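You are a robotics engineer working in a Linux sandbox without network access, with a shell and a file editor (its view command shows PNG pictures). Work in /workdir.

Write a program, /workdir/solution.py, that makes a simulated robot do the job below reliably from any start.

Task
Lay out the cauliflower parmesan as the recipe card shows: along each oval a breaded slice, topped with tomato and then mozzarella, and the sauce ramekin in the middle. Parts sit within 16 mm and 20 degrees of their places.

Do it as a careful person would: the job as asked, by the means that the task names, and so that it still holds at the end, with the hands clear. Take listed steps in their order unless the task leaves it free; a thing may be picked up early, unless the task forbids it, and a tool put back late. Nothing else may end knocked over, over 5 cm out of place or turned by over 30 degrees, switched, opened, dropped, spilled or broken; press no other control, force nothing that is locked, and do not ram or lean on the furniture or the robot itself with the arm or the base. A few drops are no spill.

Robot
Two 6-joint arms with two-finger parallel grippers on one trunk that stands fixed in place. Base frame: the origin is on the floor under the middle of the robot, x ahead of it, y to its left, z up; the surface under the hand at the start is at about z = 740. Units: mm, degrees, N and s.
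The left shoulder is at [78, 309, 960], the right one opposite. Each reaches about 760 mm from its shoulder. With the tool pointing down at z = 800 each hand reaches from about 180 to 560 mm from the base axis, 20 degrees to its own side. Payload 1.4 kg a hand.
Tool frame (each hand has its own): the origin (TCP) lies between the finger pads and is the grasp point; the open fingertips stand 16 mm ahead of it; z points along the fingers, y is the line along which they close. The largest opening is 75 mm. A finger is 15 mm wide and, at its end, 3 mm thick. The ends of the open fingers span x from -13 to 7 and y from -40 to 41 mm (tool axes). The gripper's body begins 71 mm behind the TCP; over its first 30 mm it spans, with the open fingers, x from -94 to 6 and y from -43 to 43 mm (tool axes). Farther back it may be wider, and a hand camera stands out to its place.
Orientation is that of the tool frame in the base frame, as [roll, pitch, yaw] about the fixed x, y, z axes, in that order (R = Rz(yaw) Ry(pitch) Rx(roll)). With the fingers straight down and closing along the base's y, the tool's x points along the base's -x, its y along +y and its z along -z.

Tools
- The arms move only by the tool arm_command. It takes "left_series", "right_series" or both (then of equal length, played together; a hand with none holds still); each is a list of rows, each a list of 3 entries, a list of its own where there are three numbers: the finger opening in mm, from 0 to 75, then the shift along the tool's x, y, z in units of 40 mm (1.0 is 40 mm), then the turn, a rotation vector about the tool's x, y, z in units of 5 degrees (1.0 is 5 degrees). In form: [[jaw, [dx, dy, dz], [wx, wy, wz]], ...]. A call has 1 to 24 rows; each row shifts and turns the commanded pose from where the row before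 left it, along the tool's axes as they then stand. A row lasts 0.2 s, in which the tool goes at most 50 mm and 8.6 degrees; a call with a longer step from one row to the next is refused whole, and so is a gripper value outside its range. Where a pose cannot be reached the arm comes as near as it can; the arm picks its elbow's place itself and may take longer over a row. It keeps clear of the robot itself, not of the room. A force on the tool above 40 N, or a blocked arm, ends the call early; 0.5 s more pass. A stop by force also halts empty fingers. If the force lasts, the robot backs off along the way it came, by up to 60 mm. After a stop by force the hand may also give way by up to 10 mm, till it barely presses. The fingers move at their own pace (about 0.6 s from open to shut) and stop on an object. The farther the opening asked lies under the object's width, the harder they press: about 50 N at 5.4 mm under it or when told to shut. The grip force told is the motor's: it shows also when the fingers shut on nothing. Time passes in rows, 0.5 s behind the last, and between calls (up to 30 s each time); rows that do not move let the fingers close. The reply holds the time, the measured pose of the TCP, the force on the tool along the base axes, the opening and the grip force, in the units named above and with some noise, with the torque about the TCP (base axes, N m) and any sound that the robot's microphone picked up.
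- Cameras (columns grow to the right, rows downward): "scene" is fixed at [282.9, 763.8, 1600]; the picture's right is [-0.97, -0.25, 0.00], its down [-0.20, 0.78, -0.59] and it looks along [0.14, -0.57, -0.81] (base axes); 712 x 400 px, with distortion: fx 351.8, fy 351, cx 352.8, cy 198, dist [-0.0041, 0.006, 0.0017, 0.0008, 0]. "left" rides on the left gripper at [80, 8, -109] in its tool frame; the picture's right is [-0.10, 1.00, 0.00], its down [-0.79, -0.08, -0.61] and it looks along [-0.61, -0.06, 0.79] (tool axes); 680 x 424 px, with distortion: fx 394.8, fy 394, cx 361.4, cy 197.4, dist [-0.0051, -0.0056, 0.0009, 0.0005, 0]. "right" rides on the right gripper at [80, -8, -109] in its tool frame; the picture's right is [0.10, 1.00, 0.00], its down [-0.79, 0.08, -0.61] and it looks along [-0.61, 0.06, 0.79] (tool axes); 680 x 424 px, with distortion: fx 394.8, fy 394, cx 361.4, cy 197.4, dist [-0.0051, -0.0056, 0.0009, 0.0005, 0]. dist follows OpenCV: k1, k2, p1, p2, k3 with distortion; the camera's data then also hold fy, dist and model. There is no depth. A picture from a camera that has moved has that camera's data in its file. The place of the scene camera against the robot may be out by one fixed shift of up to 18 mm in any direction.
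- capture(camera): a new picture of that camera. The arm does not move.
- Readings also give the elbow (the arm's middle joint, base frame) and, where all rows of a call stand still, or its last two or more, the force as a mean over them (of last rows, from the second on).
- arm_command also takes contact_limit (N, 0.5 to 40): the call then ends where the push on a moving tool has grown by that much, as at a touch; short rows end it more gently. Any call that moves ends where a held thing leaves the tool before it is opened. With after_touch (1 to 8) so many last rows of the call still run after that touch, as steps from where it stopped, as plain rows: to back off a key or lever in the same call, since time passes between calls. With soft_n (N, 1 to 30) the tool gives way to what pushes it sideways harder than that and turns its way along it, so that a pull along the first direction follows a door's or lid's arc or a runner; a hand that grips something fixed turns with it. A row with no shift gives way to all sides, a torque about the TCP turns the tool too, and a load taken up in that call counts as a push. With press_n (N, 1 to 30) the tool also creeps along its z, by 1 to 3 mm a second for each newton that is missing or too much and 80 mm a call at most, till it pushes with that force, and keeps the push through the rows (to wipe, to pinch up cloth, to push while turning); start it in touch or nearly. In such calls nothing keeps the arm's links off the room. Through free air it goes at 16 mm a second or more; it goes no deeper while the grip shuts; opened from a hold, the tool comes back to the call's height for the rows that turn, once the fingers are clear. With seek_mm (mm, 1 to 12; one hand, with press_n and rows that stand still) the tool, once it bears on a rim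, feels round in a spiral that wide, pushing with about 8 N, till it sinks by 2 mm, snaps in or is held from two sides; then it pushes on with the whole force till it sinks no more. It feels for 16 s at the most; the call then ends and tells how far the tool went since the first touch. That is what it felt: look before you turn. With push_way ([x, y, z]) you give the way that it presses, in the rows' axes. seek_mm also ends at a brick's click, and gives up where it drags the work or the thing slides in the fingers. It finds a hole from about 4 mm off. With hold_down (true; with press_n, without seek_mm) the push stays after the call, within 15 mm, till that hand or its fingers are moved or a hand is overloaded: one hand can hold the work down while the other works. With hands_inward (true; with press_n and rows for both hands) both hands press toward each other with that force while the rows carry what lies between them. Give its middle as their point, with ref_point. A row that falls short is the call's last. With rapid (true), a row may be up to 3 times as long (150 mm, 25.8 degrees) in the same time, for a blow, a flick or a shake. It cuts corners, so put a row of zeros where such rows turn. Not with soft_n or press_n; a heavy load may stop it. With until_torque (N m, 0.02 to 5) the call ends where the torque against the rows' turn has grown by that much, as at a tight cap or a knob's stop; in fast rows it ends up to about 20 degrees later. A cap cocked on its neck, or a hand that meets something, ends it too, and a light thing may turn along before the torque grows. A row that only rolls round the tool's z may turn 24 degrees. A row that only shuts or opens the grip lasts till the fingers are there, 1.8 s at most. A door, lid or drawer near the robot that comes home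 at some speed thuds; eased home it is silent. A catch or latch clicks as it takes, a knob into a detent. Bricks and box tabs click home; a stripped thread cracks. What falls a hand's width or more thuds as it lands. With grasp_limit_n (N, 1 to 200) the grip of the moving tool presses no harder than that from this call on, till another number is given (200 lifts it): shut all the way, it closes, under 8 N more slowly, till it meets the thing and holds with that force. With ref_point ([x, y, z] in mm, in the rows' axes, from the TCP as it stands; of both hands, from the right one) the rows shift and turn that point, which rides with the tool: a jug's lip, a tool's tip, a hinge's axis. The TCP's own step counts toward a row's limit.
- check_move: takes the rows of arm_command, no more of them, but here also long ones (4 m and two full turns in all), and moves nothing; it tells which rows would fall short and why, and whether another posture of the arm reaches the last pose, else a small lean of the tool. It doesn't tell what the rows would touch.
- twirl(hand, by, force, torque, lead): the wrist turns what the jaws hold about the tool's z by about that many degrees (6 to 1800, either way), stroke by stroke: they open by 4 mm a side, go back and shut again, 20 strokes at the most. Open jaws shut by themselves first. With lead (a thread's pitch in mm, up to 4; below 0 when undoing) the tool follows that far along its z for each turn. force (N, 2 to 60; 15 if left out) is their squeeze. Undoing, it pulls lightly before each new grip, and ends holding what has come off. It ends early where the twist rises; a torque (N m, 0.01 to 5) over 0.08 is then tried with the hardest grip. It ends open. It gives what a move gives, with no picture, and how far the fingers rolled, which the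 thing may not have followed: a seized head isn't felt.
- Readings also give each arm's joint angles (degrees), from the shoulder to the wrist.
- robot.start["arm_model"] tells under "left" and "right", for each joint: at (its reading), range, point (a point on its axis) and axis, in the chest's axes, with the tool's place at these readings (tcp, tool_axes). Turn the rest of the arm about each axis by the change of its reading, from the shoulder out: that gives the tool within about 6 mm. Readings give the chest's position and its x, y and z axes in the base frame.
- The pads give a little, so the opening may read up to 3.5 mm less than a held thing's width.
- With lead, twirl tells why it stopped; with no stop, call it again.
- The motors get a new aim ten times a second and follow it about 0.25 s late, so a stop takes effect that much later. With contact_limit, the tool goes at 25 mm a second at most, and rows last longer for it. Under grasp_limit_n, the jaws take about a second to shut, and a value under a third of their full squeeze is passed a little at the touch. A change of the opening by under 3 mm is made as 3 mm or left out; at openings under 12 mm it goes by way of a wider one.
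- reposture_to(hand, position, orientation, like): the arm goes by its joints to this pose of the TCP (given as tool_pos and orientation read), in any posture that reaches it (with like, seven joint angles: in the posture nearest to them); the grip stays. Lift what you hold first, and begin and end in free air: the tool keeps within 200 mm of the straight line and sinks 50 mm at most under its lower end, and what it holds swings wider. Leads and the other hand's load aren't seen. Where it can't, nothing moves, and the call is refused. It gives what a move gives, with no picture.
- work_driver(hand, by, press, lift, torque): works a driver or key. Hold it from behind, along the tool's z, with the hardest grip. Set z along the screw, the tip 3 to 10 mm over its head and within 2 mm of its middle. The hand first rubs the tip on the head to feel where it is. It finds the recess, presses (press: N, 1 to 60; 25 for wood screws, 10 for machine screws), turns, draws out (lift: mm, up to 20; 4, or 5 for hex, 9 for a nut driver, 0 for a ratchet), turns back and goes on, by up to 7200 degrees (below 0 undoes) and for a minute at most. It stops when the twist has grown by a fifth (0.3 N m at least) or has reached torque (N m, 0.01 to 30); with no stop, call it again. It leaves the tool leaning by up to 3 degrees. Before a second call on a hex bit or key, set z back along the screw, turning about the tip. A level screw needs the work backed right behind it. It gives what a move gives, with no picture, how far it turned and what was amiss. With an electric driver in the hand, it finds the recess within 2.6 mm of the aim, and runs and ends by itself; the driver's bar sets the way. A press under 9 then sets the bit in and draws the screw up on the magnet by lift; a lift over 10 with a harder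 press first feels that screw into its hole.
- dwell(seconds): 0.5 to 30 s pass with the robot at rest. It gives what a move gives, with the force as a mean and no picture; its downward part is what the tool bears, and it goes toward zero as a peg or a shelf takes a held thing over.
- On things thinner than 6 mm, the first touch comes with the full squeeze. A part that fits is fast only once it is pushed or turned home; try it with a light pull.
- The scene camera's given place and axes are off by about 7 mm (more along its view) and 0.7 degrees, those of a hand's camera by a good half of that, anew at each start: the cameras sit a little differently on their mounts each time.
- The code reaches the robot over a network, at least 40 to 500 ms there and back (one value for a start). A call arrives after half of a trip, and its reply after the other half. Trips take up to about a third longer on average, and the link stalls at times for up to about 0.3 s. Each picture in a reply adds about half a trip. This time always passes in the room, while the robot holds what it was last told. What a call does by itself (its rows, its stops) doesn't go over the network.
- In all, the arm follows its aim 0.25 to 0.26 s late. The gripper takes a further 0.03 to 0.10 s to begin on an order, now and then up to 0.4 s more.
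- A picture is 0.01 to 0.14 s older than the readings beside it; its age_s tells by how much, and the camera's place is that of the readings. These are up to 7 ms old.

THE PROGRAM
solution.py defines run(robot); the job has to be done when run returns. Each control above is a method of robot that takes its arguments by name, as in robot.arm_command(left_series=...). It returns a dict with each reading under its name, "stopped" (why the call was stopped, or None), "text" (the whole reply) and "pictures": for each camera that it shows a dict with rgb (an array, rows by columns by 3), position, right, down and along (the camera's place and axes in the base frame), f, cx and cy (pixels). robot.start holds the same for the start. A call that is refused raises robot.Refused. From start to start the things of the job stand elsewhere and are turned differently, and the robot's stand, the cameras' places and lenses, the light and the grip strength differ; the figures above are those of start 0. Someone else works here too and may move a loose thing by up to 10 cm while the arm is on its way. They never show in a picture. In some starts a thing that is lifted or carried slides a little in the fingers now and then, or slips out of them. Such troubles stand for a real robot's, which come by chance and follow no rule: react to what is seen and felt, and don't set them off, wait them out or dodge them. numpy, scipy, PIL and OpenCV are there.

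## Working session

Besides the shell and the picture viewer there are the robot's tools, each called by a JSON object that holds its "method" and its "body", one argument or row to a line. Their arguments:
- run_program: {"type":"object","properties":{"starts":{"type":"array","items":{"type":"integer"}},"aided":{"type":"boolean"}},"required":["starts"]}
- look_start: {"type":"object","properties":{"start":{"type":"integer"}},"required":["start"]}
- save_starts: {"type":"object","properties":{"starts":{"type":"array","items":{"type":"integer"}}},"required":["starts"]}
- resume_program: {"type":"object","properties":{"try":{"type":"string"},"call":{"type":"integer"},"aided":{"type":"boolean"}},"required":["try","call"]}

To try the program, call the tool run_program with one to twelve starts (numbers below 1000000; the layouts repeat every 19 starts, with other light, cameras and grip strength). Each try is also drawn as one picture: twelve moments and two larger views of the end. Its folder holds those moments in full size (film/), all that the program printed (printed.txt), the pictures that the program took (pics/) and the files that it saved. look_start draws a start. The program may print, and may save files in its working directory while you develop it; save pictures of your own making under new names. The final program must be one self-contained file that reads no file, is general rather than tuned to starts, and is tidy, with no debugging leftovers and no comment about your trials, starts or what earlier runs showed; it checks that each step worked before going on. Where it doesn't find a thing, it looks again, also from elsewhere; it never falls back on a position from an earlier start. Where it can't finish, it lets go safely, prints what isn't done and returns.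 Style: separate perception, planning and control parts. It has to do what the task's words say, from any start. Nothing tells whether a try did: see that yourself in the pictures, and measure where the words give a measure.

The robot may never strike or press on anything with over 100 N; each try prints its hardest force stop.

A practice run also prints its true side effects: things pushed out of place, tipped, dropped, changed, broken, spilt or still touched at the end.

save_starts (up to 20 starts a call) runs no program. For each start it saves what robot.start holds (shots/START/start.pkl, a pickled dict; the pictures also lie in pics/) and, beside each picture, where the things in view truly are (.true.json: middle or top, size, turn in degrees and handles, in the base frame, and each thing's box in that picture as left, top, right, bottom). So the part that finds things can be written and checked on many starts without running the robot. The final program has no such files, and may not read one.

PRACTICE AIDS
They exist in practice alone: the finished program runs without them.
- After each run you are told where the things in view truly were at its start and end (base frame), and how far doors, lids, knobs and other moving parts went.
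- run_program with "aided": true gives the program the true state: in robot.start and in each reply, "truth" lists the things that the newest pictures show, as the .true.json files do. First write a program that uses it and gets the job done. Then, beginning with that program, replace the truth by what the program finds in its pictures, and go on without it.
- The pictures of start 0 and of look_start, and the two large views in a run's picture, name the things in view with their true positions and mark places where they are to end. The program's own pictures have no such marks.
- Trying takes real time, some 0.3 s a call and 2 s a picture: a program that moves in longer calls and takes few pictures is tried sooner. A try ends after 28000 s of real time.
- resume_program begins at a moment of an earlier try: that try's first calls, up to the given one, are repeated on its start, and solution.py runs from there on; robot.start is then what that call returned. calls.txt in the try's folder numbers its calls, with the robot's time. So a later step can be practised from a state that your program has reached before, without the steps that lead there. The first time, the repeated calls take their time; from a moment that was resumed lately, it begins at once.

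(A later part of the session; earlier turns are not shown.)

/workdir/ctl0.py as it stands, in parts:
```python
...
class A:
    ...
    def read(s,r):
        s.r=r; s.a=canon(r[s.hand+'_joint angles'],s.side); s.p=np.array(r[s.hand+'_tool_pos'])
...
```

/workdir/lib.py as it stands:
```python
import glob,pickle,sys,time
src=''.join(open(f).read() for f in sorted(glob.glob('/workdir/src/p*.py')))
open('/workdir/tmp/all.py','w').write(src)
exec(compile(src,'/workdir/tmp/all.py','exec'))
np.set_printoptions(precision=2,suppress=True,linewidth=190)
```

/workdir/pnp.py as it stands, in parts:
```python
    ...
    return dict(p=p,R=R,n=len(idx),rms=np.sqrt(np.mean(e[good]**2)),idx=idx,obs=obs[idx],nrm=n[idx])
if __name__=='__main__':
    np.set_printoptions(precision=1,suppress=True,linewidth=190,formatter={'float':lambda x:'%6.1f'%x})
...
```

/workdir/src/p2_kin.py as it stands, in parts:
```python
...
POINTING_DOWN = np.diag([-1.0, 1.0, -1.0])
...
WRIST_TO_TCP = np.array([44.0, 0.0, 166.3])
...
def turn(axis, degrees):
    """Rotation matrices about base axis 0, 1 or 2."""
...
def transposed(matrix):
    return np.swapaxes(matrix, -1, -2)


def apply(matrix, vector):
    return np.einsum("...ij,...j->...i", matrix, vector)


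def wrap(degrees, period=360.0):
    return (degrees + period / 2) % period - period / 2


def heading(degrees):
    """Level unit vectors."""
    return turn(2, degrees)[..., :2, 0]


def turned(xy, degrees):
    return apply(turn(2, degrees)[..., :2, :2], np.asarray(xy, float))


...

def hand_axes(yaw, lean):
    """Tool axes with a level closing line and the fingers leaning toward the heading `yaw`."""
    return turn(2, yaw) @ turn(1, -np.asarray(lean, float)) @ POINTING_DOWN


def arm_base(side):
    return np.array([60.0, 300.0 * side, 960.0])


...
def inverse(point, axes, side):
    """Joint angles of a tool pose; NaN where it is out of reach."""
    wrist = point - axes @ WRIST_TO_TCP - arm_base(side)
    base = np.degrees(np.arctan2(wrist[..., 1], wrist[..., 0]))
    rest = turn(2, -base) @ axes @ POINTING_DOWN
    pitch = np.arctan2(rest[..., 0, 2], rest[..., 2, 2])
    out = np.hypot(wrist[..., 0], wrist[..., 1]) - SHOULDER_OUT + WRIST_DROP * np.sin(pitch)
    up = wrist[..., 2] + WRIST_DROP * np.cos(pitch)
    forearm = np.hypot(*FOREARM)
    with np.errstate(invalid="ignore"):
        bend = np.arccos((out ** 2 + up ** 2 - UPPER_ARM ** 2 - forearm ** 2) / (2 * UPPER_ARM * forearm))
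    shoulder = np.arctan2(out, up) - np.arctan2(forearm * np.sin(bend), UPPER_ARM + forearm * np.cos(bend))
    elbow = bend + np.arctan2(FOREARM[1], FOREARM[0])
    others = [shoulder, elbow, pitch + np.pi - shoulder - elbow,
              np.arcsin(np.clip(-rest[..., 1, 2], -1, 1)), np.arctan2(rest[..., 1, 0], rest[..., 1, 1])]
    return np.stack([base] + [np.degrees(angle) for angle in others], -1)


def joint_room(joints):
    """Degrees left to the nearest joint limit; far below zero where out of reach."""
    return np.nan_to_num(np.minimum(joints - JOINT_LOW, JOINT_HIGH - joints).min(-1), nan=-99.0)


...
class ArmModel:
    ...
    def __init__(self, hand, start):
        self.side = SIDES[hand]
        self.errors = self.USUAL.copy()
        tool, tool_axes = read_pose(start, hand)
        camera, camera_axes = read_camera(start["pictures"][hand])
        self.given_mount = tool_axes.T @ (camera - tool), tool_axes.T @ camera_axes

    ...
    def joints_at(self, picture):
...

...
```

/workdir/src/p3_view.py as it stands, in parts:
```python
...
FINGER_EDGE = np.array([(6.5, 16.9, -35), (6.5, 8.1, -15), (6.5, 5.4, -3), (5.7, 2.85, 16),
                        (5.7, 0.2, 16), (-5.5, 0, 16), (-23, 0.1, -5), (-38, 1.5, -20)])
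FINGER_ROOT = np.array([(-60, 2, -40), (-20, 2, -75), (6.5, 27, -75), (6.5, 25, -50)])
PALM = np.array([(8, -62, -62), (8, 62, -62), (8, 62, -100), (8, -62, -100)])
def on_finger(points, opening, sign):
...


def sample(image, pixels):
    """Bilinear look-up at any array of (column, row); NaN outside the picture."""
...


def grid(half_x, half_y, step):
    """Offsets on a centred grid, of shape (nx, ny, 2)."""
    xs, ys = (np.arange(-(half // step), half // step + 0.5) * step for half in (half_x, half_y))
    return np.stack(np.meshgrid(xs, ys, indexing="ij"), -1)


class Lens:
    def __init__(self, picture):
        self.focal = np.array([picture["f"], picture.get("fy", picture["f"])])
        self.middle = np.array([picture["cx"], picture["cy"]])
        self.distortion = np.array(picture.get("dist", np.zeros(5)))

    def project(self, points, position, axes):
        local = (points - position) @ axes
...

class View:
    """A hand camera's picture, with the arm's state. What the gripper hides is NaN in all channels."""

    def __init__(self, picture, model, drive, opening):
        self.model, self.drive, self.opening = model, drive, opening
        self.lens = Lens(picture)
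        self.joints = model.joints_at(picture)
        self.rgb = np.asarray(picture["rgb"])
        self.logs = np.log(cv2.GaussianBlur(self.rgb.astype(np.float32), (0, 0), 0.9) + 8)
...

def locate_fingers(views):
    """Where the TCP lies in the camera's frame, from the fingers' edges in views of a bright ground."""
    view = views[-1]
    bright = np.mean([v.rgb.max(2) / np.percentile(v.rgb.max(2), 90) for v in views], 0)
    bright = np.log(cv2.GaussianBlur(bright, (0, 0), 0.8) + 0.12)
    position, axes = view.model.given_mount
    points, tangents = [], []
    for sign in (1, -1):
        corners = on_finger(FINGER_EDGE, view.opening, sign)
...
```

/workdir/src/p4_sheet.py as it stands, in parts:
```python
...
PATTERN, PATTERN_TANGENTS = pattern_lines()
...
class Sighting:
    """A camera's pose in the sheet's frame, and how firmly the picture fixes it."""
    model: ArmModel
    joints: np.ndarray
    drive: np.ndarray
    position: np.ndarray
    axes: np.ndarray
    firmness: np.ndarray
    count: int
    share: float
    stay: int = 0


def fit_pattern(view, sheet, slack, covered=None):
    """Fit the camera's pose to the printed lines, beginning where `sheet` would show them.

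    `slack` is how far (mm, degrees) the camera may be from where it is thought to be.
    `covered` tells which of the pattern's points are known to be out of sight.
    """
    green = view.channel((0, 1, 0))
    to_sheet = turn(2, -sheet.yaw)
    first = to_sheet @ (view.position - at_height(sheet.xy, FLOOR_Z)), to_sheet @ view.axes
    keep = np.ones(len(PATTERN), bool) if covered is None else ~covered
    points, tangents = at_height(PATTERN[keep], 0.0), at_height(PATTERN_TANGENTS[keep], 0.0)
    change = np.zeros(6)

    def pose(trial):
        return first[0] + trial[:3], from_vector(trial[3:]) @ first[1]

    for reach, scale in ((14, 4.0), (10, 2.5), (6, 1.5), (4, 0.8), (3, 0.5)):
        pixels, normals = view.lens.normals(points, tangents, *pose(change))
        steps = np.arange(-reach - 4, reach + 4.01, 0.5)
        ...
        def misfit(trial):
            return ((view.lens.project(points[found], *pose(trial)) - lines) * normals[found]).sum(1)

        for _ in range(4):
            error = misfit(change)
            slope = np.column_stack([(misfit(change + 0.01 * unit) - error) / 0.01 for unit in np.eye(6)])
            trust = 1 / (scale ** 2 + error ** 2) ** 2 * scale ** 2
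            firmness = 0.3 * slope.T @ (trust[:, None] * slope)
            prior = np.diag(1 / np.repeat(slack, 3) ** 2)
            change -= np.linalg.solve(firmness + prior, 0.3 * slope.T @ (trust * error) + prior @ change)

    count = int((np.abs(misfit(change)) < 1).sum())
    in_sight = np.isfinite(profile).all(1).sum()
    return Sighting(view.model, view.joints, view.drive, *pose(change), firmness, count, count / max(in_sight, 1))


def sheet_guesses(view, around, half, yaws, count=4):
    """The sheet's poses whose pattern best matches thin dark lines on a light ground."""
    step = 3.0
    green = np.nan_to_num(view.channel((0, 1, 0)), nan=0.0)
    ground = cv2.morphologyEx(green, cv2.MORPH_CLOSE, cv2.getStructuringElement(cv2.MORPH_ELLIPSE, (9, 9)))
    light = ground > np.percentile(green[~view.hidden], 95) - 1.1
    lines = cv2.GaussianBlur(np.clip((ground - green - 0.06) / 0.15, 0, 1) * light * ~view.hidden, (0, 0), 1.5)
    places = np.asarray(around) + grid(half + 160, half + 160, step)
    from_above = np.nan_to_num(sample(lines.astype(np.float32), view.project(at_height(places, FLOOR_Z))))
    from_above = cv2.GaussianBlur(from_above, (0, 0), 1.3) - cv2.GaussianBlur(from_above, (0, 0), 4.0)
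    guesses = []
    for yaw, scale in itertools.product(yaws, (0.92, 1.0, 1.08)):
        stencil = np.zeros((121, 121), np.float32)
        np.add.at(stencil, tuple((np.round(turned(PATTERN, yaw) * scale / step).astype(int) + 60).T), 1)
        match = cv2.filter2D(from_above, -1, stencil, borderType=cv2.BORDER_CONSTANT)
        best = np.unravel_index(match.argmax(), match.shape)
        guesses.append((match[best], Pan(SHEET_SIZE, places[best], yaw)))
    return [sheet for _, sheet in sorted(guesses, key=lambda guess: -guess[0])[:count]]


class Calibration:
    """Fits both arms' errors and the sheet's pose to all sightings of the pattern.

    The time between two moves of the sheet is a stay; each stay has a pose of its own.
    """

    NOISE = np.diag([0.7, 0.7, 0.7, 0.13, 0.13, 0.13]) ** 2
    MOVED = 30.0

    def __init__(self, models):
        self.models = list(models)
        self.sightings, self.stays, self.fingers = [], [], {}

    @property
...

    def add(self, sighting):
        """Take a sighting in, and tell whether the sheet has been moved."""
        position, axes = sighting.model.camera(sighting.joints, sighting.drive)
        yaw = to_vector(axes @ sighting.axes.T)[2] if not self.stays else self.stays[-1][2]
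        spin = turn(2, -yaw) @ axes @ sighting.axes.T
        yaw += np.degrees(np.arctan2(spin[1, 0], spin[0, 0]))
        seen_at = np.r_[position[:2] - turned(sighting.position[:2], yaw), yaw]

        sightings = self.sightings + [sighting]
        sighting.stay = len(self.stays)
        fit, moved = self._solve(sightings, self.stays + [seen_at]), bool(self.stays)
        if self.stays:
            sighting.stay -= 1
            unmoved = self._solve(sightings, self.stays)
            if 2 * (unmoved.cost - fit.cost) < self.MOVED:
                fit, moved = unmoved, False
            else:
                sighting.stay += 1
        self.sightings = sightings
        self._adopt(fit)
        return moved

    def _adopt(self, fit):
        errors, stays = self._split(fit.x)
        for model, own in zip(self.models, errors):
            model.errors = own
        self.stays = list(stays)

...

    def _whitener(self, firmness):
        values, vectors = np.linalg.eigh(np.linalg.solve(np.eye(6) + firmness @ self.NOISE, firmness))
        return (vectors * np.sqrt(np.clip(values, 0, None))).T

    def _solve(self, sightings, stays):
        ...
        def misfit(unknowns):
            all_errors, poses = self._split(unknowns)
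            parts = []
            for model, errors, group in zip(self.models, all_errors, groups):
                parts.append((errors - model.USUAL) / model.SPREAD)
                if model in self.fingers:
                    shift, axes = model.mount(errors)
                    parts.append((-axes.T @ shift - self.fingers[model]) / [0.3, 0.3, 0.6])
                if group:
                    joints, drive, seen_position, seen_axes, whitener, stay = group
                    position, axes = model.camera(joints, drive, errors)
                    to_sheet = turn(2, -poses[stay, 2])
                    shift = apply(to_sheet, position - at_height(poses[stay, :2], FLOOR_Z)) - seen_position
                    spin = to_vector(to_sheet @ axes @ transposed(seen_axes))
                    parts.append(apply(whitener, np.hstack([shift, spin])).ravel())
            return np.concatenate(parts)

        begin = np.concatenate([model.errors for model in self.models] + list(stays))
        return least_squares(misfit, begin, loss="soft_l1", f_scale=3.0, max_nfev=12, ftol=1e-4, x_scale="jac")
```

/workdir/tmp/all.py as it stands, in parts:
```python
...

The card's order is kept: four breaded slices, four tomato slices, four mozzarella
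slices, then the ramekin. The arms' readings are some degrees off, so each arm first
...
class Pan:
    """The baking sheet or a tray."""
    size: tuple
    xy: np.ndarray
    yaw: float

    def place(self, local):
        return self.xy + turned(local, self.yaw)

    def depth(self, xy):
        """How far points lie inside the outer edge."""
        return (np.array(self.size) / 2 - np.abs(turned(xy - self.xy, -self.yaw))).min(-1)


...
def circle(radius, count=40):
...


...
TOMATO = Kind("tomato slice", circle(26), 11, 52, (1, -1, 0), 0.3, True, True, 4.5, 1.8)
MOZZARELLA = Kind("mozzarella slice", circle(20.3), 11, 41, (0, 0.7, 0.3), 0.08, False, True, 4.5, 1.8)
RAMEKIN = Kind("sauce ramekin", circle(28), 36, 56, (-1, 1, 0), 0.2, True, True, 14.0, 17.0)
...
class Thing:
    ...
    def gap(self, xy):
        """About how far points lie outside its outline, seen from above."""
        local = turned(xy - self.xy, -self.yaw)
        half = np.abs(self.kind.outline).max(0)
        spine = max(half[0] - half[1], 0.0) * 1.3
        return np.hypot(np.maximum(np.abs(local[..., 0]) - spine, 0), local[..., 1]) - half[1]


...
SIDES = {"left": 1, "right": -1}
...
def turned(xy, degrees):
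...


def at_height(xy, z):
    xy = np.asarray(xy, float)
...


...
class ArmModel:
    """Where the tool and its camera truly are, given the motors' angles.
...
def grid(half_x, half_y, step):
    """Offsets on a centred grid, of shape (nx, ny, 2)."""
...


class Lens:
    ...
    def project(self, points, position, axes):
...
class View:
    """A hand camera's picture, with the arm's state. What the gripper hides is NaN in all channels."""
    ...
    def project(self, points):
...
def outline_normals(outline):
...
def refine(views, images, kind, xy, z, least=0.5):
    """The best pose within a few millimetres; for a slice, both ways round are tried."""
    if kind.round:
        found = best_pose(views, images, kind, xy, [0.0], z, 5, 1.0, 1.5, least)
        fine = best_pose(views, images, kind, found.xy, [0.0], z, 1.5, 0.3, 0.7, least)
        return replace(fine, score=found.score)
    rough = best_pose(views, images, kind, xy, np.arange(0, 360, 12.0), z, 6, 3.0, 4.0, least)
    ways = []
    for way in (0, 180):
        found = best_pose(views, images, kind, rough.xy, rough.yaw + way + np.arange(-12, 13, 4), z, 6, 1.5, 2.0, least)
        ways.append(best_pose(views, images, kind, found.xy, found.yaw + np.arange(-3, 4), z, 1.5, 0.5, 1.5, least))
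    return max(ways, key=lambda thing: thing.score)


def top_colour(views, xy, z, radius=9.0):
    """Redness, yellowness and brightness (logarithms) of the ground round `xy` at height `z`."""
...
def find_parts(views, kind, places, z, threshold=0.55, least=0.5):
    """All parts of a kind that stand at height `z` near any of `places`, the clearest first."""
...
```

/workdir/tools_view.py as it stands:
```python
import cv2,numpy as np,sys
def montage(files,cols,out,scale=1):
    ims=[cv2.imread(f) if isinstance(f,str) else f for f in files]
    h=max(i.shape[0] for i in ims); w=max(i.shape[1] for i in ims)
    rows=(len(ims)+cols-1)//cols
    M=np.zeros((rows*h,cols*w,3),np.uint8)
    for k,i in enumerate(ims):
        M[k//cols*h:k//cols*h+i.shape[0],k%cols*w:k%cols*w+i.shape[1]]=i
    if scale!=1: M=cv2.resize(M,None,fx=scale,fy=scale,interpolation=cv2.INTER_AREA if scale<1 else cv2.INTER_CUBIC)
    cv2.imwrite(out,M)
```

```bash
cd /workdir && cat > t3.py <<'EOF'
from lib import *
W0=np.array([0.35,1.5,0.9,1.15,1.1,0.8])
E=pickle.load(open('tmp/err006.pkl','rb'))
for st in (1,3,9):
    start=pickle.load(open(f'shots/{st}/start.pkl','rb')); L=pickle.load(open(f'runs/006_start{st}/log.pkl','rb'))
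    M={h:ArmModel(h,start) for h in SIDES}
    for m,e in zip(M.values(),E[st]): m.errors=e
    V=[View(l['pic'],M[l['hand']],np.clip((l['c']-l['a'])/W0,-1,1),l['w']) for l in L]
    TT=list({(t['name'],tuple(t['centre'])):t for l in L for t in l['truth']}.values())
    print([t for t in TT if t['name']=='recipe card'])
    for views,tray,kinds in ((V[22:28],'cauliflower tray',(RAMEKIN,)),(V[28:34],'topping tray',(TOMATO,MOZZARELLA))):
        tr=[t for t in TT if t['name']==tray][0]; c=np.array(tr['centre'][:2])
        for k in kinds:
            t0=time.time(); F=find_parts(views,k,c+grid(220,180,4),744); print(' ',k.name,len(F),'%.1fs'%(time.time()-t0))
            for f in F:
                t=min([t for t in TT if 'tray' not in t['name']],key=lambda t:np.linalg.norm(f.xy-t['centre'][:2]))
                S=[(v,find_parts([v],k,f.xy+grid(12,12,4),744,least=.8)) for v in views]
                print('    ',t['name'][:5],f.xy-t['centre'][:2],'%.2f'%f.score,top_colour(views,f.xy,f.top),np.std([s[0].xy for v,s in S if s],0),[round(s[0].score,2) for v,s in S if s])
EOF
python t3.py; python - <<'EOF'
import pickle,numpy as np
np.set_printoptions(precision=1,suppress=True,linewidth=200)
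print(pickle.load(open('/workdir/tmp/outl.pkl','rb')).T)
EOF
```

```text
[{'name': 'recipe card', 'centre': [673.0, -102.0, 873.0], 'size': [420.0, 193.0, 265.0], 'yaw': -87.0, 'tilt': 0, 'foot_top_z': [740.0, 1005.0]}]
  sauce ramekin 1 0.1s
     sauce [-4.3  8. ] 0.61 [0.91 0.31 3.65] [1.91 0.79] [0.73, 0.62, 0.6]
  tomato slice 4 0.1s
     tomat [ 4.3 -1.3] 0.75 [1.01 0.46 4.18] [1.46 1.46] [0.91, 0.88, 0.88, 0.95, 0.93, 0.7]
     tomat [ 5.3 -2.4] 0.69 [0.58 0.17 4.66] [0.29 1.9 ] [0.75, 0.68, 0.81]
     tomat [ 2.8 -0.3] 0.65 [0.91 0.36 4.17] [1.44 3.05] [0.79, 0.93, 0.78, 0.92, 0.89]
     tomat [3.6 0.6] 0.65 [0.89 0.36 4.29] [1.3  3.12] [0.81, 0.76, 0.88, 0.84, 0.76]
  mozzarella slice 4 0.4s
     vegan [ 5.3 -4.9] 0.85 [0.05 0.13 5.31] [0.3 2.7] [0.9, 0.98]
     vegan [ 2.7 -4.3] 0.73 [0.06 0.13 5.26] [0.89 2.53] [0.91, 0.87, 0.72, 0.92, 0.66]
     vegan [ 2.7 -0.7] 0.66 [0.06 0.15 5.26] [0.79 3.47] [0.95, 0.88, 0.96, 0.98, 0.99, 0.99]
     vegan [ 3.  -0.9] 0.63 [0.06 0.15 5.3 ] [1.37 2.75] [0.98, 0.83, 0.96, 0.93, 0.95, 0.97]
[{'name': 'recipe card', 'centre': [745.0, -217.0, 873.0], 'size': [420.0, 193.0, 265.0], 'yaw': -88.0, 'tilt': 0, 'foot_top_z': [740.0, 1005.0]}]
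  sauce ramekin 1 0.1s
     sauce [ 0.4 -6.5] 0.55 [0.98 0.44 3.77] [1.49 0.54] [0.58, 0.68, 0.56]
  tomato slice 4 0.1s
     tomat [-9.3 -7.7] 0.81 [1.03 0.47 4.23] [0.89 0.63] [0.93, 0.88, 0.85, 0.8, 0.92, 0.93]
     tomat [-6.7 -7.7] 0.78 [1.04 0.45 4.15] [0.64 2.35] [0.93, 0.69, 0.72, 0.91]
     tomat [-8.9 -5.4] 0.74 [0.62 0.27 4.82] [0.88 0.78] [0.83, 0.76, 0.87]
     tomat [ -9. -10.] 0.72 [0.97 0.43 4.2 ] [1.21 1.7 ] [0.84, 0.82, 0.87, 0.75, 0.85, 0.85]
  mozzarella slice 4 0.3s
     vegan [-10.   -7.4] 0.80 [0.08 0.14 5.34] [0.81 2.66] [0.81, 0.89, 0.86, 0.86, 0.95, 0.98]
     vegan [-8.6 -6.7] 0.79 [0.06 0.1  5.47] [0.87 2.57] [0.97, 0.76, 0.67, 0.78, 0.65]
     vegan [-9.7 -5. ] 0.71 [0.06 0.11 5.45] [0.74 2.46] [0.77, 0.58, 0.97]
     vegan [-11.4  -9.4] 0.69 [0.08 0.16 5.28] [1.51 2.1 ] [0.93, 0.88, 0.74, 0.92, 0.82]
[{'name': 'recipe card', 'centre': [785.0, -31.0, 873.0], 'size': [420.0, 193.0, 265.0], 'yaw': -78.0, 'tilt': 0, 'foot_top_z': [740.0, 1005.0]}]
  sauce ramekin 1 0.1s
     sauce [  4.7 -12.2] 0.56 [1.02 0.56 3.78] [0.75 0.25] [0.76, 0.58]
  tomato slice 4 0.1s
     tomat [ -8.6 -12.3] 0.86 [0.99 0.57 4.33] [1.21 0.75] [0.84, 0.86, 0.93, 0.93, 0.88, 0.9]
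     tomat [-8.2 -8.4] 0.83 [0.86 0.38 4.51] [1.38 0.78] [0.62, 0.95, 0.92, 0.89]
     tomat [ -6.  -11.7] 0.80 [0.9  0.36 3.76] [1.11 0.57] [0.84, 0.87, 0.87, 0.87, 0.93, 0.83]
     tomat [ -6.1 -15.3] 0.78 [0.94 0.48 4.2 ] [1.48 0.77] [0.75, 0.81, 0.57, 0.83, 0.74]
  mozzarella slice 6 0.3s
     vegan [-6.9 -8.4] 0.80 [0.02 0.16 5.45] [1.4  0.96] [0.83, 0.59, 0.98, 0.67]
     vegan [-10.1 -16. ] 0.79 [0.02 0.16 4.99] [1.46 1.62] [0.64, 0.65, 0.97, 0.98, 0.84, 0.67]
     vegan [-9.7 -8.6] 0.78 [0.02 0.14 5.49] [0.91 1.1 ] [0.78, 0.93, 0.71, 0.79, 0.94]
     vegan [ -8.3 -11.3] 0.77 [0.03 0.18 5.32] [1.58 1.4 ] [0.94, 0.98, 1.0, 1.0, 0.99]
     vegan [-118.3    5. ] 0.63 [-0.02  0.08  4.83] nan []
     tomat [ 23.9 -94.7] 0.56 [0.21 0.4  4.63] nan []
[[ 43.3  45.9  42.3  40.3  33.3  26.6  18.9  11.    4.   -3.7 -11.3 -19.8 -26.8 -33.7 -37.6 -39.9 -42.8 -40.  -36.  -29.  -20.9 -12.9  -4.9   3.4  11.3  19.   26.8  32.4  38.2  42.8]
 [ -0.8   8.1  15.5  22.3  23.6  24.   26.3  28.   27.5  25.3  22.6  21.5  18.3  17.3  12.2   5.5  -1.3  -7.2 -11.7 -15.  -16.5 -18.6 -20.8 -21.3 -23.4 -25.8 -24.8 -20.4 -16.6  -9.6]]
numpy/_core/_methods.py:222: RuntimeWarning: Degrees of freedom <= 0 for slice
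  ret = _var(a, axis=axis, dtype=dtype, out=out, ddof=ddof,
numpy/_core/_methods.py:180: RuntimeWarning: invalid value encountered in divide
  arrmean = um.true_divide(arrmean, div, out=arrmean,
numpy/_core/_methods.py:214: RuntimeWarning: invalid value encountered in scalar divide
  ret = ret.dtype.type(ret / rcount)
```

```bash
cd /workdir && cat > t6.py <<'EOF'
from lib import *
from tools_view import montage
W0=np.array([0.35,1.5,0.9,1.15,1.1,0.8])
E=pickle.load(open('tmp/err006.pkl','rb')); ims=[]
for st in (1,3,9):
    start=pickle.load(open(f'shots/{st}/start.pkl','rb')); L=pickle.load(open(f'runs/006_start{st}/log.pkl','rb'))
    M={h:ArmModel(h,start) for h in SIDES}
    for m,e in zip(M.values(),E[st]): m.errors=e
    V=[View(l['pic'],M[l['hand']],np.clip((l['c']-l['a'])/W0,-1,1),l['w']) for l in L]
    TT=list({(t['name'],tuple(t['centre'])):t for l in L for t in l['truth']}.values())
    c=np.array([t for t in TT if t['name']=='sauce ramekin'][0]['centre'][:2])
    for v in V[22:28]:
        s=find_parts([v],RAMEKIN,c+grid(20,20,4),744,threshold=.4,least=.8)
        if not s: continue
        g=s[0]; p=v.project(at_height(g.xy,762)); 
        im=cv2.resize(v.rgb[...,::-1],None,fx=3,fy=3,interpolation=cv2.INTER_CUBIC)
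        for z,r,col in ((744,28,(255,0,0)),(780,28,(0,255,255))):
            P=(v.project(at_height(g.xy+circle(r),z))+.5)*3-.5
            for q in P: cv2.circle(im,tuple(np.round(q).astype(int)),1,col,-1)
        ims.append(cv2.getRectSubPix(im,(400,400),tuple(p*3)))
montage(ims[:8],4,'tmp/a.png')
EOF
python t6.py
```

```text
(no output)
```

View /workdir/tmp/a.png

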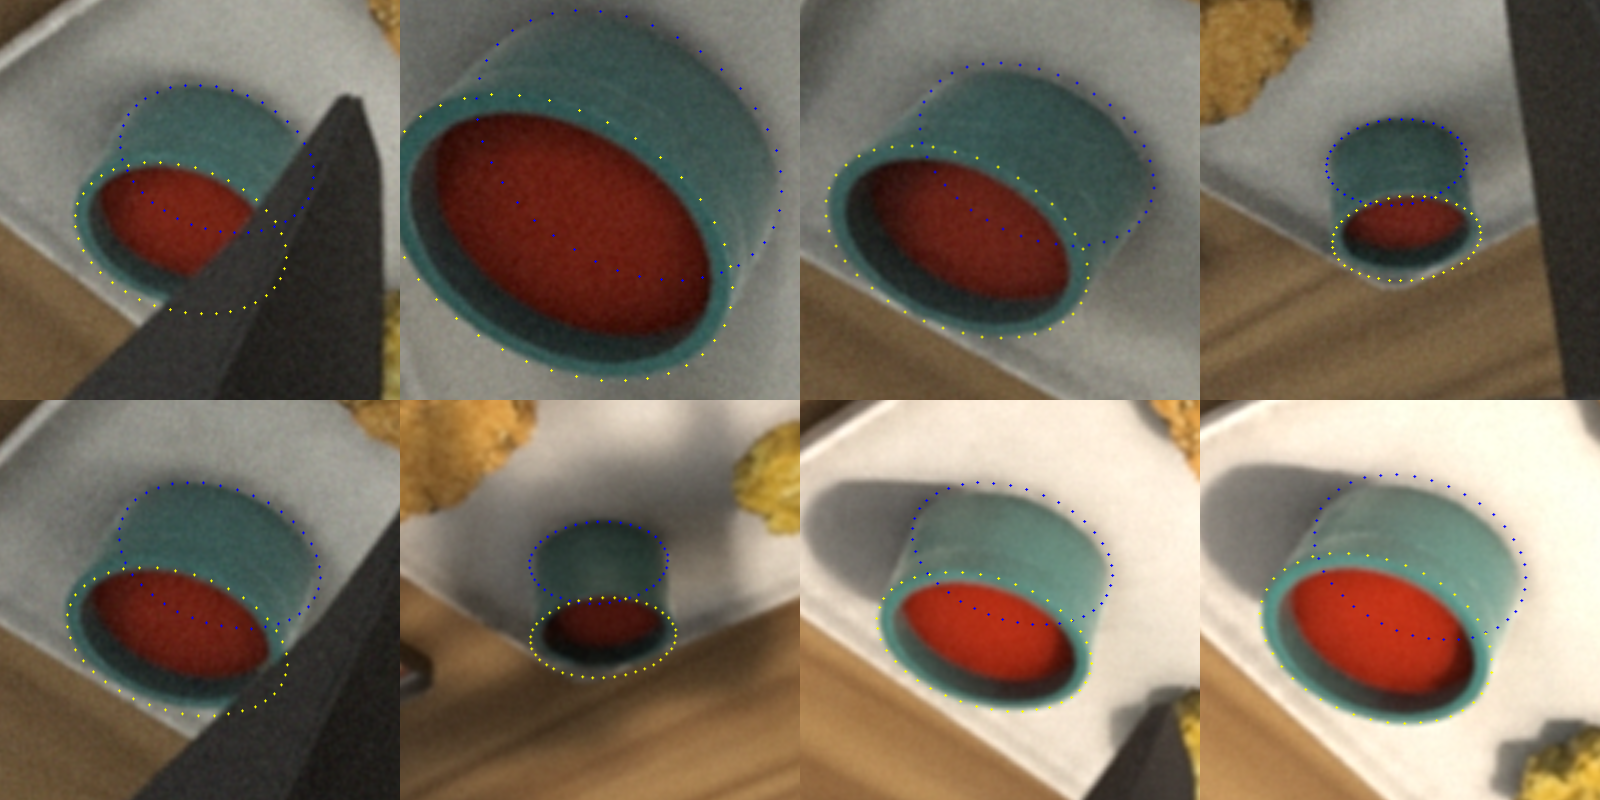

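```bash
cd /workdir && python - <<'EOF'
from lib import *
o=pickle.load(open('tmp/outl.pkl','rb'))
o=0.6*o+0.2*(np.roll(o,1,0)+np.roll(o,-1,0)); o=o+0.25*outline_normals(o)
o=turned(o,2.2); o-= (o.min(0)+o.max(0))/2
print(', '.join('(%g, %g)'%(round(x*2)/2,round(y*2)/2) for x,y in o))
W0=np.array([0.35,1.5,0.9,1.15,1.1,0.8])
E=pickle.load(open('tmp/err006.pkl','rb'))
for st in (1,3,9):
    start=pickle.load(open(f'shots/{st}/start.pkl','rb')); L=pickle.load(open(f'runs/006_start{st}/log.pkl','rb'))
    M={h:ArmModel(h,start) for h in SIDES}
    for m,e in zip(M.values(),E[st]): m.errors=e
    V=[View(l['pic'],M[l['hand']],np.clip((l['c']-l['a'])/W0,-1,1),l['w']) for l in L]
    TT=list({(t['name'],tuple(t['centre'])):t for l in L for t in l['truth']}.values())
    T={t['name']:np.array(t['centre'][:2]) for t in TT}
    c=T['sauce ramekin']
    for ch,con in (((-1,1,0),.2),((-1.3,1,0),.15),((-1.6,1,0),.2),((-1.3,.5,.5),.15)):
        k=replace(RAMEKIN,channel=ch,contrast=con)
        print(st,ch,[round(s[0].score,2) for s in (find_parts([v],k,c+grid(20,20,4),744,threshold=.4,least=.8) for v in V[22:28]) if s])
    for v in V[22:28]:
        g=np.log(v.rgb[cv2.erode(v.hidden.astype(np.uint8),np.ones((15,15)))>0].mean(0))
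        print('  finger',np.r_[g[0]-g[1],g[1]-g[2]],'raw',top_colour([v],T['unbreaded cauliflower slice'],760),'tray',top_colour([v],T['cauliflower tray']+(50,0),744,4),'breaded',np.array([top_colour([v],np.array(t['centre'][:2]),762)[0] for t in TT if t['name'].startswith('bread')]))
EOF
```

```text
(42.5, -1), (43, 7.5), (41, 15.5), (37, 21), (31, 23), (24, 24), (16.5, 25.5), (9, 26.5), (1.5, 25.5), (-6, 23.5), (-14, 21), (-21.5, 19), (-29, 16), (-35, 13.5), (-39.5, 9), (-42, 2), (-43, -4.5), (-41, -10.5), (-36.5, -15), (-29.5, -18), (-21.5, -19.5), (-13.5, -21), (-5.5, -22.5), (2.5, -23.5), (10.5, -25), (18.5, -26.5), (26, -25), (32, -21.5), (37.5, -16.5), (41, -9.5)
1 (-1, 1, 0) [0.46, 0.73, 0.62, 0.5, 0.59]
1 (-1.3, 1, 0) [0.63, 0.91, 0.88, 0.81, 0.85]
1 (-1.6, 1, 0) [0.63, 0.91, 0.87, 0.82, 0.86]
1 (-1.3, 0.5, 0.5) [0.63, 0.91, 0.89, 0.83, 0.85]
  finger [0.05 0.09] raw [0.08 0.53 4.99] tray [0.01 0.06 5.23] breaded [ nan 0.26 0.27 0.27]
  finger [0.05 0.1 ] raw [0.08 0.52 4.89] tray [0.01 0.06 5.15] breaded [0.28 0.27 0.27 0.27]
  finger [0.1  0.16] raw [0.08 0.55 4.97] tray [0.01 0.06 5.18] breaded [0.29 0.28 0.27 0.27]
  finger [0.04 0.08] raw [nan nan nan] tray [0.   0.05 5.13] breaded [0.29 0.27 0.27 0.28]
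  finger [0.06 0.1 ] raw [0.05 0.49 5.01] tray [0.01 0.07 5.14] breaded [0.3  0.27 0.28 0.28]
  finger [0.1  0.17] raw [0.08 0.54 4.92] tray [0.02 0.06 5.17] breaded [ nan  nan 0.28 0.27]
3 (-1, 1, 0) [0.46, 0.53, 0.59, 0.67, 0.55]
3 (-1.3, 1, 0) [0.76, 0.85, 0.84, 0.81, 0.8]
3 (-1.6, 1, 0) [0.78, 0.86, 0.86, 0.82, 0.78]
3 (-1.3, 0.5, 0.5) [0.8, 0.84, 0.84, 0.81, 0.81]
  finger [0.09 0.1 ] raw [0.11 0.49 5.3 ] tray [0.07 0.09 5.32] breaded [0.3  0.31 0.31 0.32]
  finger [0.08 0.09] raw [0.11 0.5  5.36] tray [0.05 0.08 5.52] breaded [0.3  0.32 0.32 0.29]
  finger [0.09 0.11] raw [0.11 0.51 5.43] tray [0.   0.06 5.57] breaded [0.28 0.32  nan 0.26]
  finger [0.11 0.12] raw [0.12 0.52 5.38] tray [-0.    0.07  5.57] breaded [0.3  0.31 0.31 0.26]
  finger [0.12 0.13] raw [nan nan nan] tray [0.04 0.08 5.53] breaded [0.3  0.29 0.3  0.32]
  finger [0.13 0.13] raw [0.11 0.5  5.4 ] tray [0.03 0.07 5.54] breaded [0.3  0.32 0.31  nan]
9 (-1, 1, 0) [0.53, 0.51, 0.48, 0.76, 0.58]
9 (-1.3, 1, 0) [0.54, 0.81, 0.84, 0.7, 0.95, 0.81]
9 (-1.6, 1, 0) [0.55, 0.82, 0.86, 0.73, 0.96, 0.83]
9 (-1.3, 0.5, 0.5) [0.54, 0.84, 0.83, 0.69, 0.95, 0.81]
  finger [0.09 0.16] raw [nan nan nan] tray [nan nan nan] breaded [ nan 0.31 0.33 0.31]
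  finger [0.07 0.14] raw [0.12 0.62 5.31] tray [0.05 0.13 5.46] breaded [0.31 0.3  0.32 0.3 ]
  finger [0.02 0.1 ] raw [0.12 0.62 5.25] tray [0.06 0.14 5.49] breaded [0.3  0.3  0.32 0.31]
  finger [0.05 0.13] raw [0.12 0.65 5.14] tray [0.05 0.14 5.4 ] breaded [ nan 0.31 0.32 0.31]
  finger [0.08 0.17] raw [0.12 0.58 5.18] tray [0.05 0.14 5.4 ] breaded [0.31 0.3  0.32 0.32]
  finger [0.08 0.18] raw [0.11 0.61 5.18] tray [0.05 0.14 5.43] breaded [0.3   nan 0.31 0.31]
```

```bash
cd /workdir && cp -r src tmp/src_v0 && cat > src/p0_head.py <<'EOF'
"""Lay out the cauliflower parmesan as the recipe card shows.

The card's order is kept: four breaded slices, four tomato slices, four mozzarella
slices, then the ramekin. The arms' readings are some degrees off, so each arm first
calibrates itself on the pattern that is printed on the baking sheet. Every part is
looked at just before it is gripped, and again after it is let go; its place is looked
at just before it is set down. After any surprise the table is surveyed anew.

Sections: the things, kinematics, perception, planning, control, the job.
Units: mm, degrees, N, in the robot's base frame.
"""
import itertools
from dataclasses import dataclass, replace

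import cv2
import numpy as np
from scipy.ndimage import map_coordinates
from scipy.optimize import least_squares, linear_sum_assignment
from scipy.spatial.transform import Rotation


class Surprise(Exception):
    """Something is not as it was thought to be; `where` is the place to look at."""

    def __init__(self, message, where=None):
        super().__init__(message)
        self.where = where


class Failure(Exception):
    """The job cannot go on."""

EOF
cat > src/p1_things.py <<'EOF'

# ======================================================================================
# The things
# ======================================================================================

TABLE_Z = 740.0
FLOOR_Z = 744.0     # inside the trays and the sheet
RIM_Z, RIM_WIDTH = 754.0, 9.0
SHEET_SIZE, TRAY_SIZE = (304.0, 224.0), (330.0, 240.0)
OVAL_CENTRES = np.array([(88.0, 50.0), (88.0, -50.0), (-88.0, 50.0), (-88.0, -50.0)])
OVAL_AXES, CIRCLE_RADIUS = (49.05, 35.1), 31.1


def circle(radius, count=40):
    angles = np.arange(count) * 2 * np.pi / count
    return radius * np.column_stack([np.cos(angles), np.sin(angles)])


def grid(half_x, half_y, step):
    """Offsets on a centred grid."""
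    xs, ys = (np.arange(-(half // step), half // step + 0.5) * step for half in (half_x, half_y))
    return np.array(np.meshgrid(xs, ys)).reshape(2, -1).T


@dataclass(eq=False)
class Pan:
    """The baking sheet or a tray."""
    size: tuple
    xy: np.ndarray
    yaw: float

    def place(self, local):
        return self.xy + turned(local, self.yaw)

    def local(self, xy):
        return turned(xy - self.xy, -self.yaw)

    def depth(self, xy):
        """How far points lie inside the outer edge."""
        return (np.array(self.size) / 2 - np.abs(self.local(xy))).min(-1)

    def area(self, step):
        return self.place(grid(self.size[0] / 2, self.size[1] / 2, step))


@dataclass(frozen=True, eq=False)
class Kind:
    """A kind of thing: an upright prism, how it is told from its surroundings, and how it is gripped."""
    name: str
    count: int
    outline: np.ndarray         # counter-clockwise, about its middle
    height: float
    channel: tuple              # mix of log red, green and blue in which it is brighter than its ground
    contrast: float             # a clear edge in that channel
    shows_side: bool = True     # its side wall looks like its top
    round: bool = True
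    width: float = 0.0          # between the fingers
    grip_force: float = 4.5     # soft food keeps a dent from 7 N on
    tip_height: float = 1.5     # of the fingertips over its foot


# A slice of cauliflower narrows toward its stem, at -x.
SLICE_OUTLINE = np.array([
    (43.5, -1), (43.5, 7.5), (41.5, 15.5), (37.5, 21.5), (31, 23.5), (24, 24), (16.5, 25.5), (9, 27), (1.5, 26),
    (-6, 23.5), (-14, 21), (-21.5, 19), (-29, 16), (-35, 13.5), (-40, 9), (-42.5, 2), (-43.5, -4.5),
    (-41.5, -11), (-37, -15.5), (-29.5, -18), (-21.5, -19.5), (-13.5, -21), (-5.5, -22.5), (2.5, -23.5),
    (10.5, -25), (18.5, -27), (26, -25.5), (32, -22), (38, -17), (41.5, -9.5)])

SLICE = Kind("breaded slice", 4, SLICE_OUTLINE, 18, (0.6, 0.4, -1), 0.25, round=False, width=55, tip_height=3)
RAW_SLICE = replace(SLICE, name="unbreaded slice", count=1)
TOMATO = Kind("tomato slice", 4, circle(26), 11, (1, -1, 0), 0.3, width=52)
MOZZARELLA = Kind("mozzarella slice", 4, circle(20.3), 11, (0, 0.7, 0.3), 0.08, shows_side=False, width=41)
RAMEKIN = Kind("sauce ramekin", 1, circle(28), 36, (-1.3, 1, 0), 0.15, width=56, grip_force=14, tip_height=13)
LAYERS = (SLICE, TOMATO, MOZZARELLA)
RECIPE = LAYERS + (RAMEKIN,)


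@dataclass(eq=False)
class Thing:
    """A thing where it lies, or the place where one belongs."""
    kind: Kind
    xy: np.ndarray
    yaw: float = 0.0
    z: float = FLOOR_Z      # of its foot
    score: float = 1.0      # how clearly it was seen
    redness: float = 0.0
    tries: int = 0          # how often it has been set on its place

    @property
    def top(self):
        return self.z + self.kind.height

    @property
    def outline(self):
        return self.xy + turned(self.kind.outline, self.yaw)

    @property
    def body(self):
        return np.vstack([at_height(self.outline[::3], z) for z in (self.z, self.top)])

    def distance(self, other):
        return float(np.linalg.norm(self.xy - other.xy))

    def lies_at(self, other):
        self.xy, self.yaw, self.z = other.xy, other.yaw, other.z

    def gap(self, xy):
        """About how far points lie outside its outline, seen from above."""
        local = turned(xy - self.xy, -self.yaw)
        length, breadth = self.kind.outline.max(0)
        beyond = np.maximum(np.abs(local[..., 0]) - 1.2 * (length - breadth), 0)
        return np.hypot(beyond, local[..., 1]) - breadth - 1


class World:
    """What is known of the table."""

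    def __init__(self):
        self.sheet, self.trays, self.things = None, [], []

    @property
    def pans(self):
        return self.trays + ([self.sheet] if self.sheet else [])

    def of_kind(self, *kinds):
        return [thing for thing in self.things if thing.kind in kinds]

    def ground(self, xy):
        return np.where(np.max([pan.depth(xy) for pan in self.pans], 0) > 0, FLOOR_Z, TABLE_Z)

    def above(self, thing):
        return [other for other in self.things if other.z > thing.z + 5 and thing.gap(other.outline).min() < -3]

    def under(self, place):
        """The thing that a place lies on, if any."""
        return next((other for other in self.things
                     if abs(other.top - place.z) < 3 and other.gap(place.xy) < 0), None)

    def move_sheet(self, sheet):
        """Give the sheet a new pose; what lies on it goes along."""
        for thing in self.things:
            if self.sheet.depth(thing.xy) > 0:
                thing.xy = sheet.place(self.sheet.local(thing.xy))
                thing.yaw += sheet.yaw - self.sheet.yaw
        self.sheet = sheet

    def clearance(self, points, level, ignore):
        """How far points are from the rims and things that stand higher than `level`."""
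        xy, z = points[..., :2], points[..., 2]
        solids = [(np.abs(pan.depth(xy) - RIM_WIDTH / 2) - RIM_WIDTH / 2, RIM_Z) for pan in self.pans]
        solids += [(thing.gap(xy), thing.top) for thing in self.things if thing is not ignore]
        return np.min([np.where(top > level + 1, np.maximum(gap, z - top), np.inf) for gap, top in solids], 0)

    def leeway(self, points):
        """How far points are from the robot's trunk, and from the card that leans back behind the pans."""
        ys = np.arange(-900.0, 901.0, 20.0)
        known = np.vstack([pan.area(8.0) for pan in self.pans] + [np.zeros((1, 2))])
        far_edge = np.where(np.abs(known[:, 1] - ys[:, None]) < 40, known[:, 0], 0).max(1)
        limit = np.interp(points[..., 1], ys, np.maximum(far_edge + 5, 430)) + 0.35 * (points[..., 2] - TABLE_Z)
        return np.minimum(limit - points[..., 0], points[..., 0] - 130)

EOF
python - <<'EOF'
import re
p='/workdir/src/p2_kin.py'; s=open(p).read()
s=s.replace('''def hand_axes(yaw, lean):
    """Tool axes with a level closing line and the fingers leaning toward the heading `yaw`."""
    return turn(2, yaw) @ turn(1, -np.asarray(lean, float)) @ POINTING_DOWN
''','''def bearing(xy):
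    return np.degrees(np.arctan2(xy[..., 1], xy[..., 0]))


def hand_axes(yaw, lean):
    """Tool axes with a level closing line and the fingers leaning toward the heading `yaw`."""
    return turn(2, yaw) @ turn(1, -np.asarray(lean, float)) @ POINTING_DOWN


def hand_pose(point, yaw, lean):
    """A pose of the hand is x, y and z of the TCP, yaw and lean."""
    return np.stack(np.broadcast_arrays(*np.moveaxis(point, -1, 0), yaw, lean), -1)


def frame(pose):
    return pose[..., :3], hand_axes(pose[..., 3], pose[..., 4])


def nearest_pose(point, axes):
    yaw = bearing(axes[:2, 1]) - 90
    return hand_pose(point, yaw, np.degrees(np.arctan2(axes[:2, 2] @ heading(yaw), -axes[2, 2])))


def at_least(pose, z):
    return np.maximum(pose, [-np.inf, -np.inf, z, -np.inf, -np.inf])


def carried(points, pose):
    """Where points of the tool frame are at these poses."""
    point, axes = frame(pose)
    return point[..., None, :] + points @ transposed(axes)


def from_hand(points, pose):
    """Where points lie in the tool frame at these poses."""
    point, axes = frame(pose)
    return (points - point[..., None, :]) @ axes
''')
s=s.replace("base = np.degrees(np.arctan2(wrist[..., 1], wrist[..., 0]))","base = bearing(wrist)")
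s=s.replace('''def heading(degrees):
    """Level unit vectors."""
    return turn(2, degrees)[..., :2, 0]


def turned(xy, degrees):
    return apply(turn(2, degrees)[..., :2, :2], np.asarray(xy, float))
''','''def heading(degrees):
    """Level unit vectors."""
    return turn(2, degrees)[..., :2, 0]


def turned(xy, degrees):
    return xy @ turn(2, degrees)[:2, :2].T
''')
s=s.replace('''        self.side = SIDES[hand]
        self.errors''','''        self.hand, self.side = hand, SIDES[hand]
        self.errors''')
open(p,'w').write(s)

p='/workdir/src/p3_view.py'; s=open(p).read()
s=s.replace('''def grid(half_x, half_y, step):
    """Offsets on a centred grid, of shape (nx, ny, 2)."""
    xs, ys = (np.arange(-(half // step), half // step + 0.5) * step for half in (half_x, half_y))
    return np.stack(np.meshgrid(xs, ys, indexing="ij"), -1)


''','')
s=s.replace('''        self.distortion = np.array(picture.get("dist", np.zeros(5)))
''','''        self.distortion = np.array(picture.get("dist", np.zeros(5)))
        self.shape = np.shape(picture["rgb"])[:2]
''')
a=s.index('class View:'); b=s.index('def locate_fingers')
s=s[:a].rstrip('\n')+'''

    def hidden(self, mount, opening, load):
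        """1 at the pixels that the gripper and its load (points in the tool frame) cover, else 0."""
        mask = np.zeros(self.shape, np.uint8)
        finger = np.vstack([FINGER_EDGE, FINGER_ROOT])
        for shape in (on_finger(finger, opening, 1), on_finger(finger, opening, -1), PALM, load):
            if shape is not None:
                corners = np.round(np.clip(self.project(shape, *mount), -3000, 3000)).astype(np.int32)
                cv2.fillPoly(mask, [cv2.convexHull(corners) if shape is load else corners], 1)
        return cv2.dilate(mask, np.ones((9, 9), np.uint8)).astype(np.float32)


def plainness(offsets):
    """From 0 to 1: how well a camera shows what lies at these offsets from it; near and steep is best."""
    distance = np.linalg.norm(offsets, axis=-1)
    return np.clip((-offsets[..., 2] / distance - 0.3) / 0.5, 0, 1) * np.clip((720 - distance) / 500, 0, 1) ** 0.5


class View:
    """A hand camera's picture, with the arm's state. What the gripper hides is NaN in all channels."""

    def __init__(self, picture, model, drive, opening, load=None):
        self.model, self.drive, self.opening, self.load = model, drive, opening, load
        self.lens = Lens(picture)
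        self.joints = model.joints_at(picture)
        self.rgb = np.asarray(picture["rgb"])
        self.logs = np.log(cv2.GaussianBlur(self.rgb.astype(np.float32), (0, 0), 0.9) + 8)
        self.refresh()

    def refresh(self):
        """Take over the newest calibration."""
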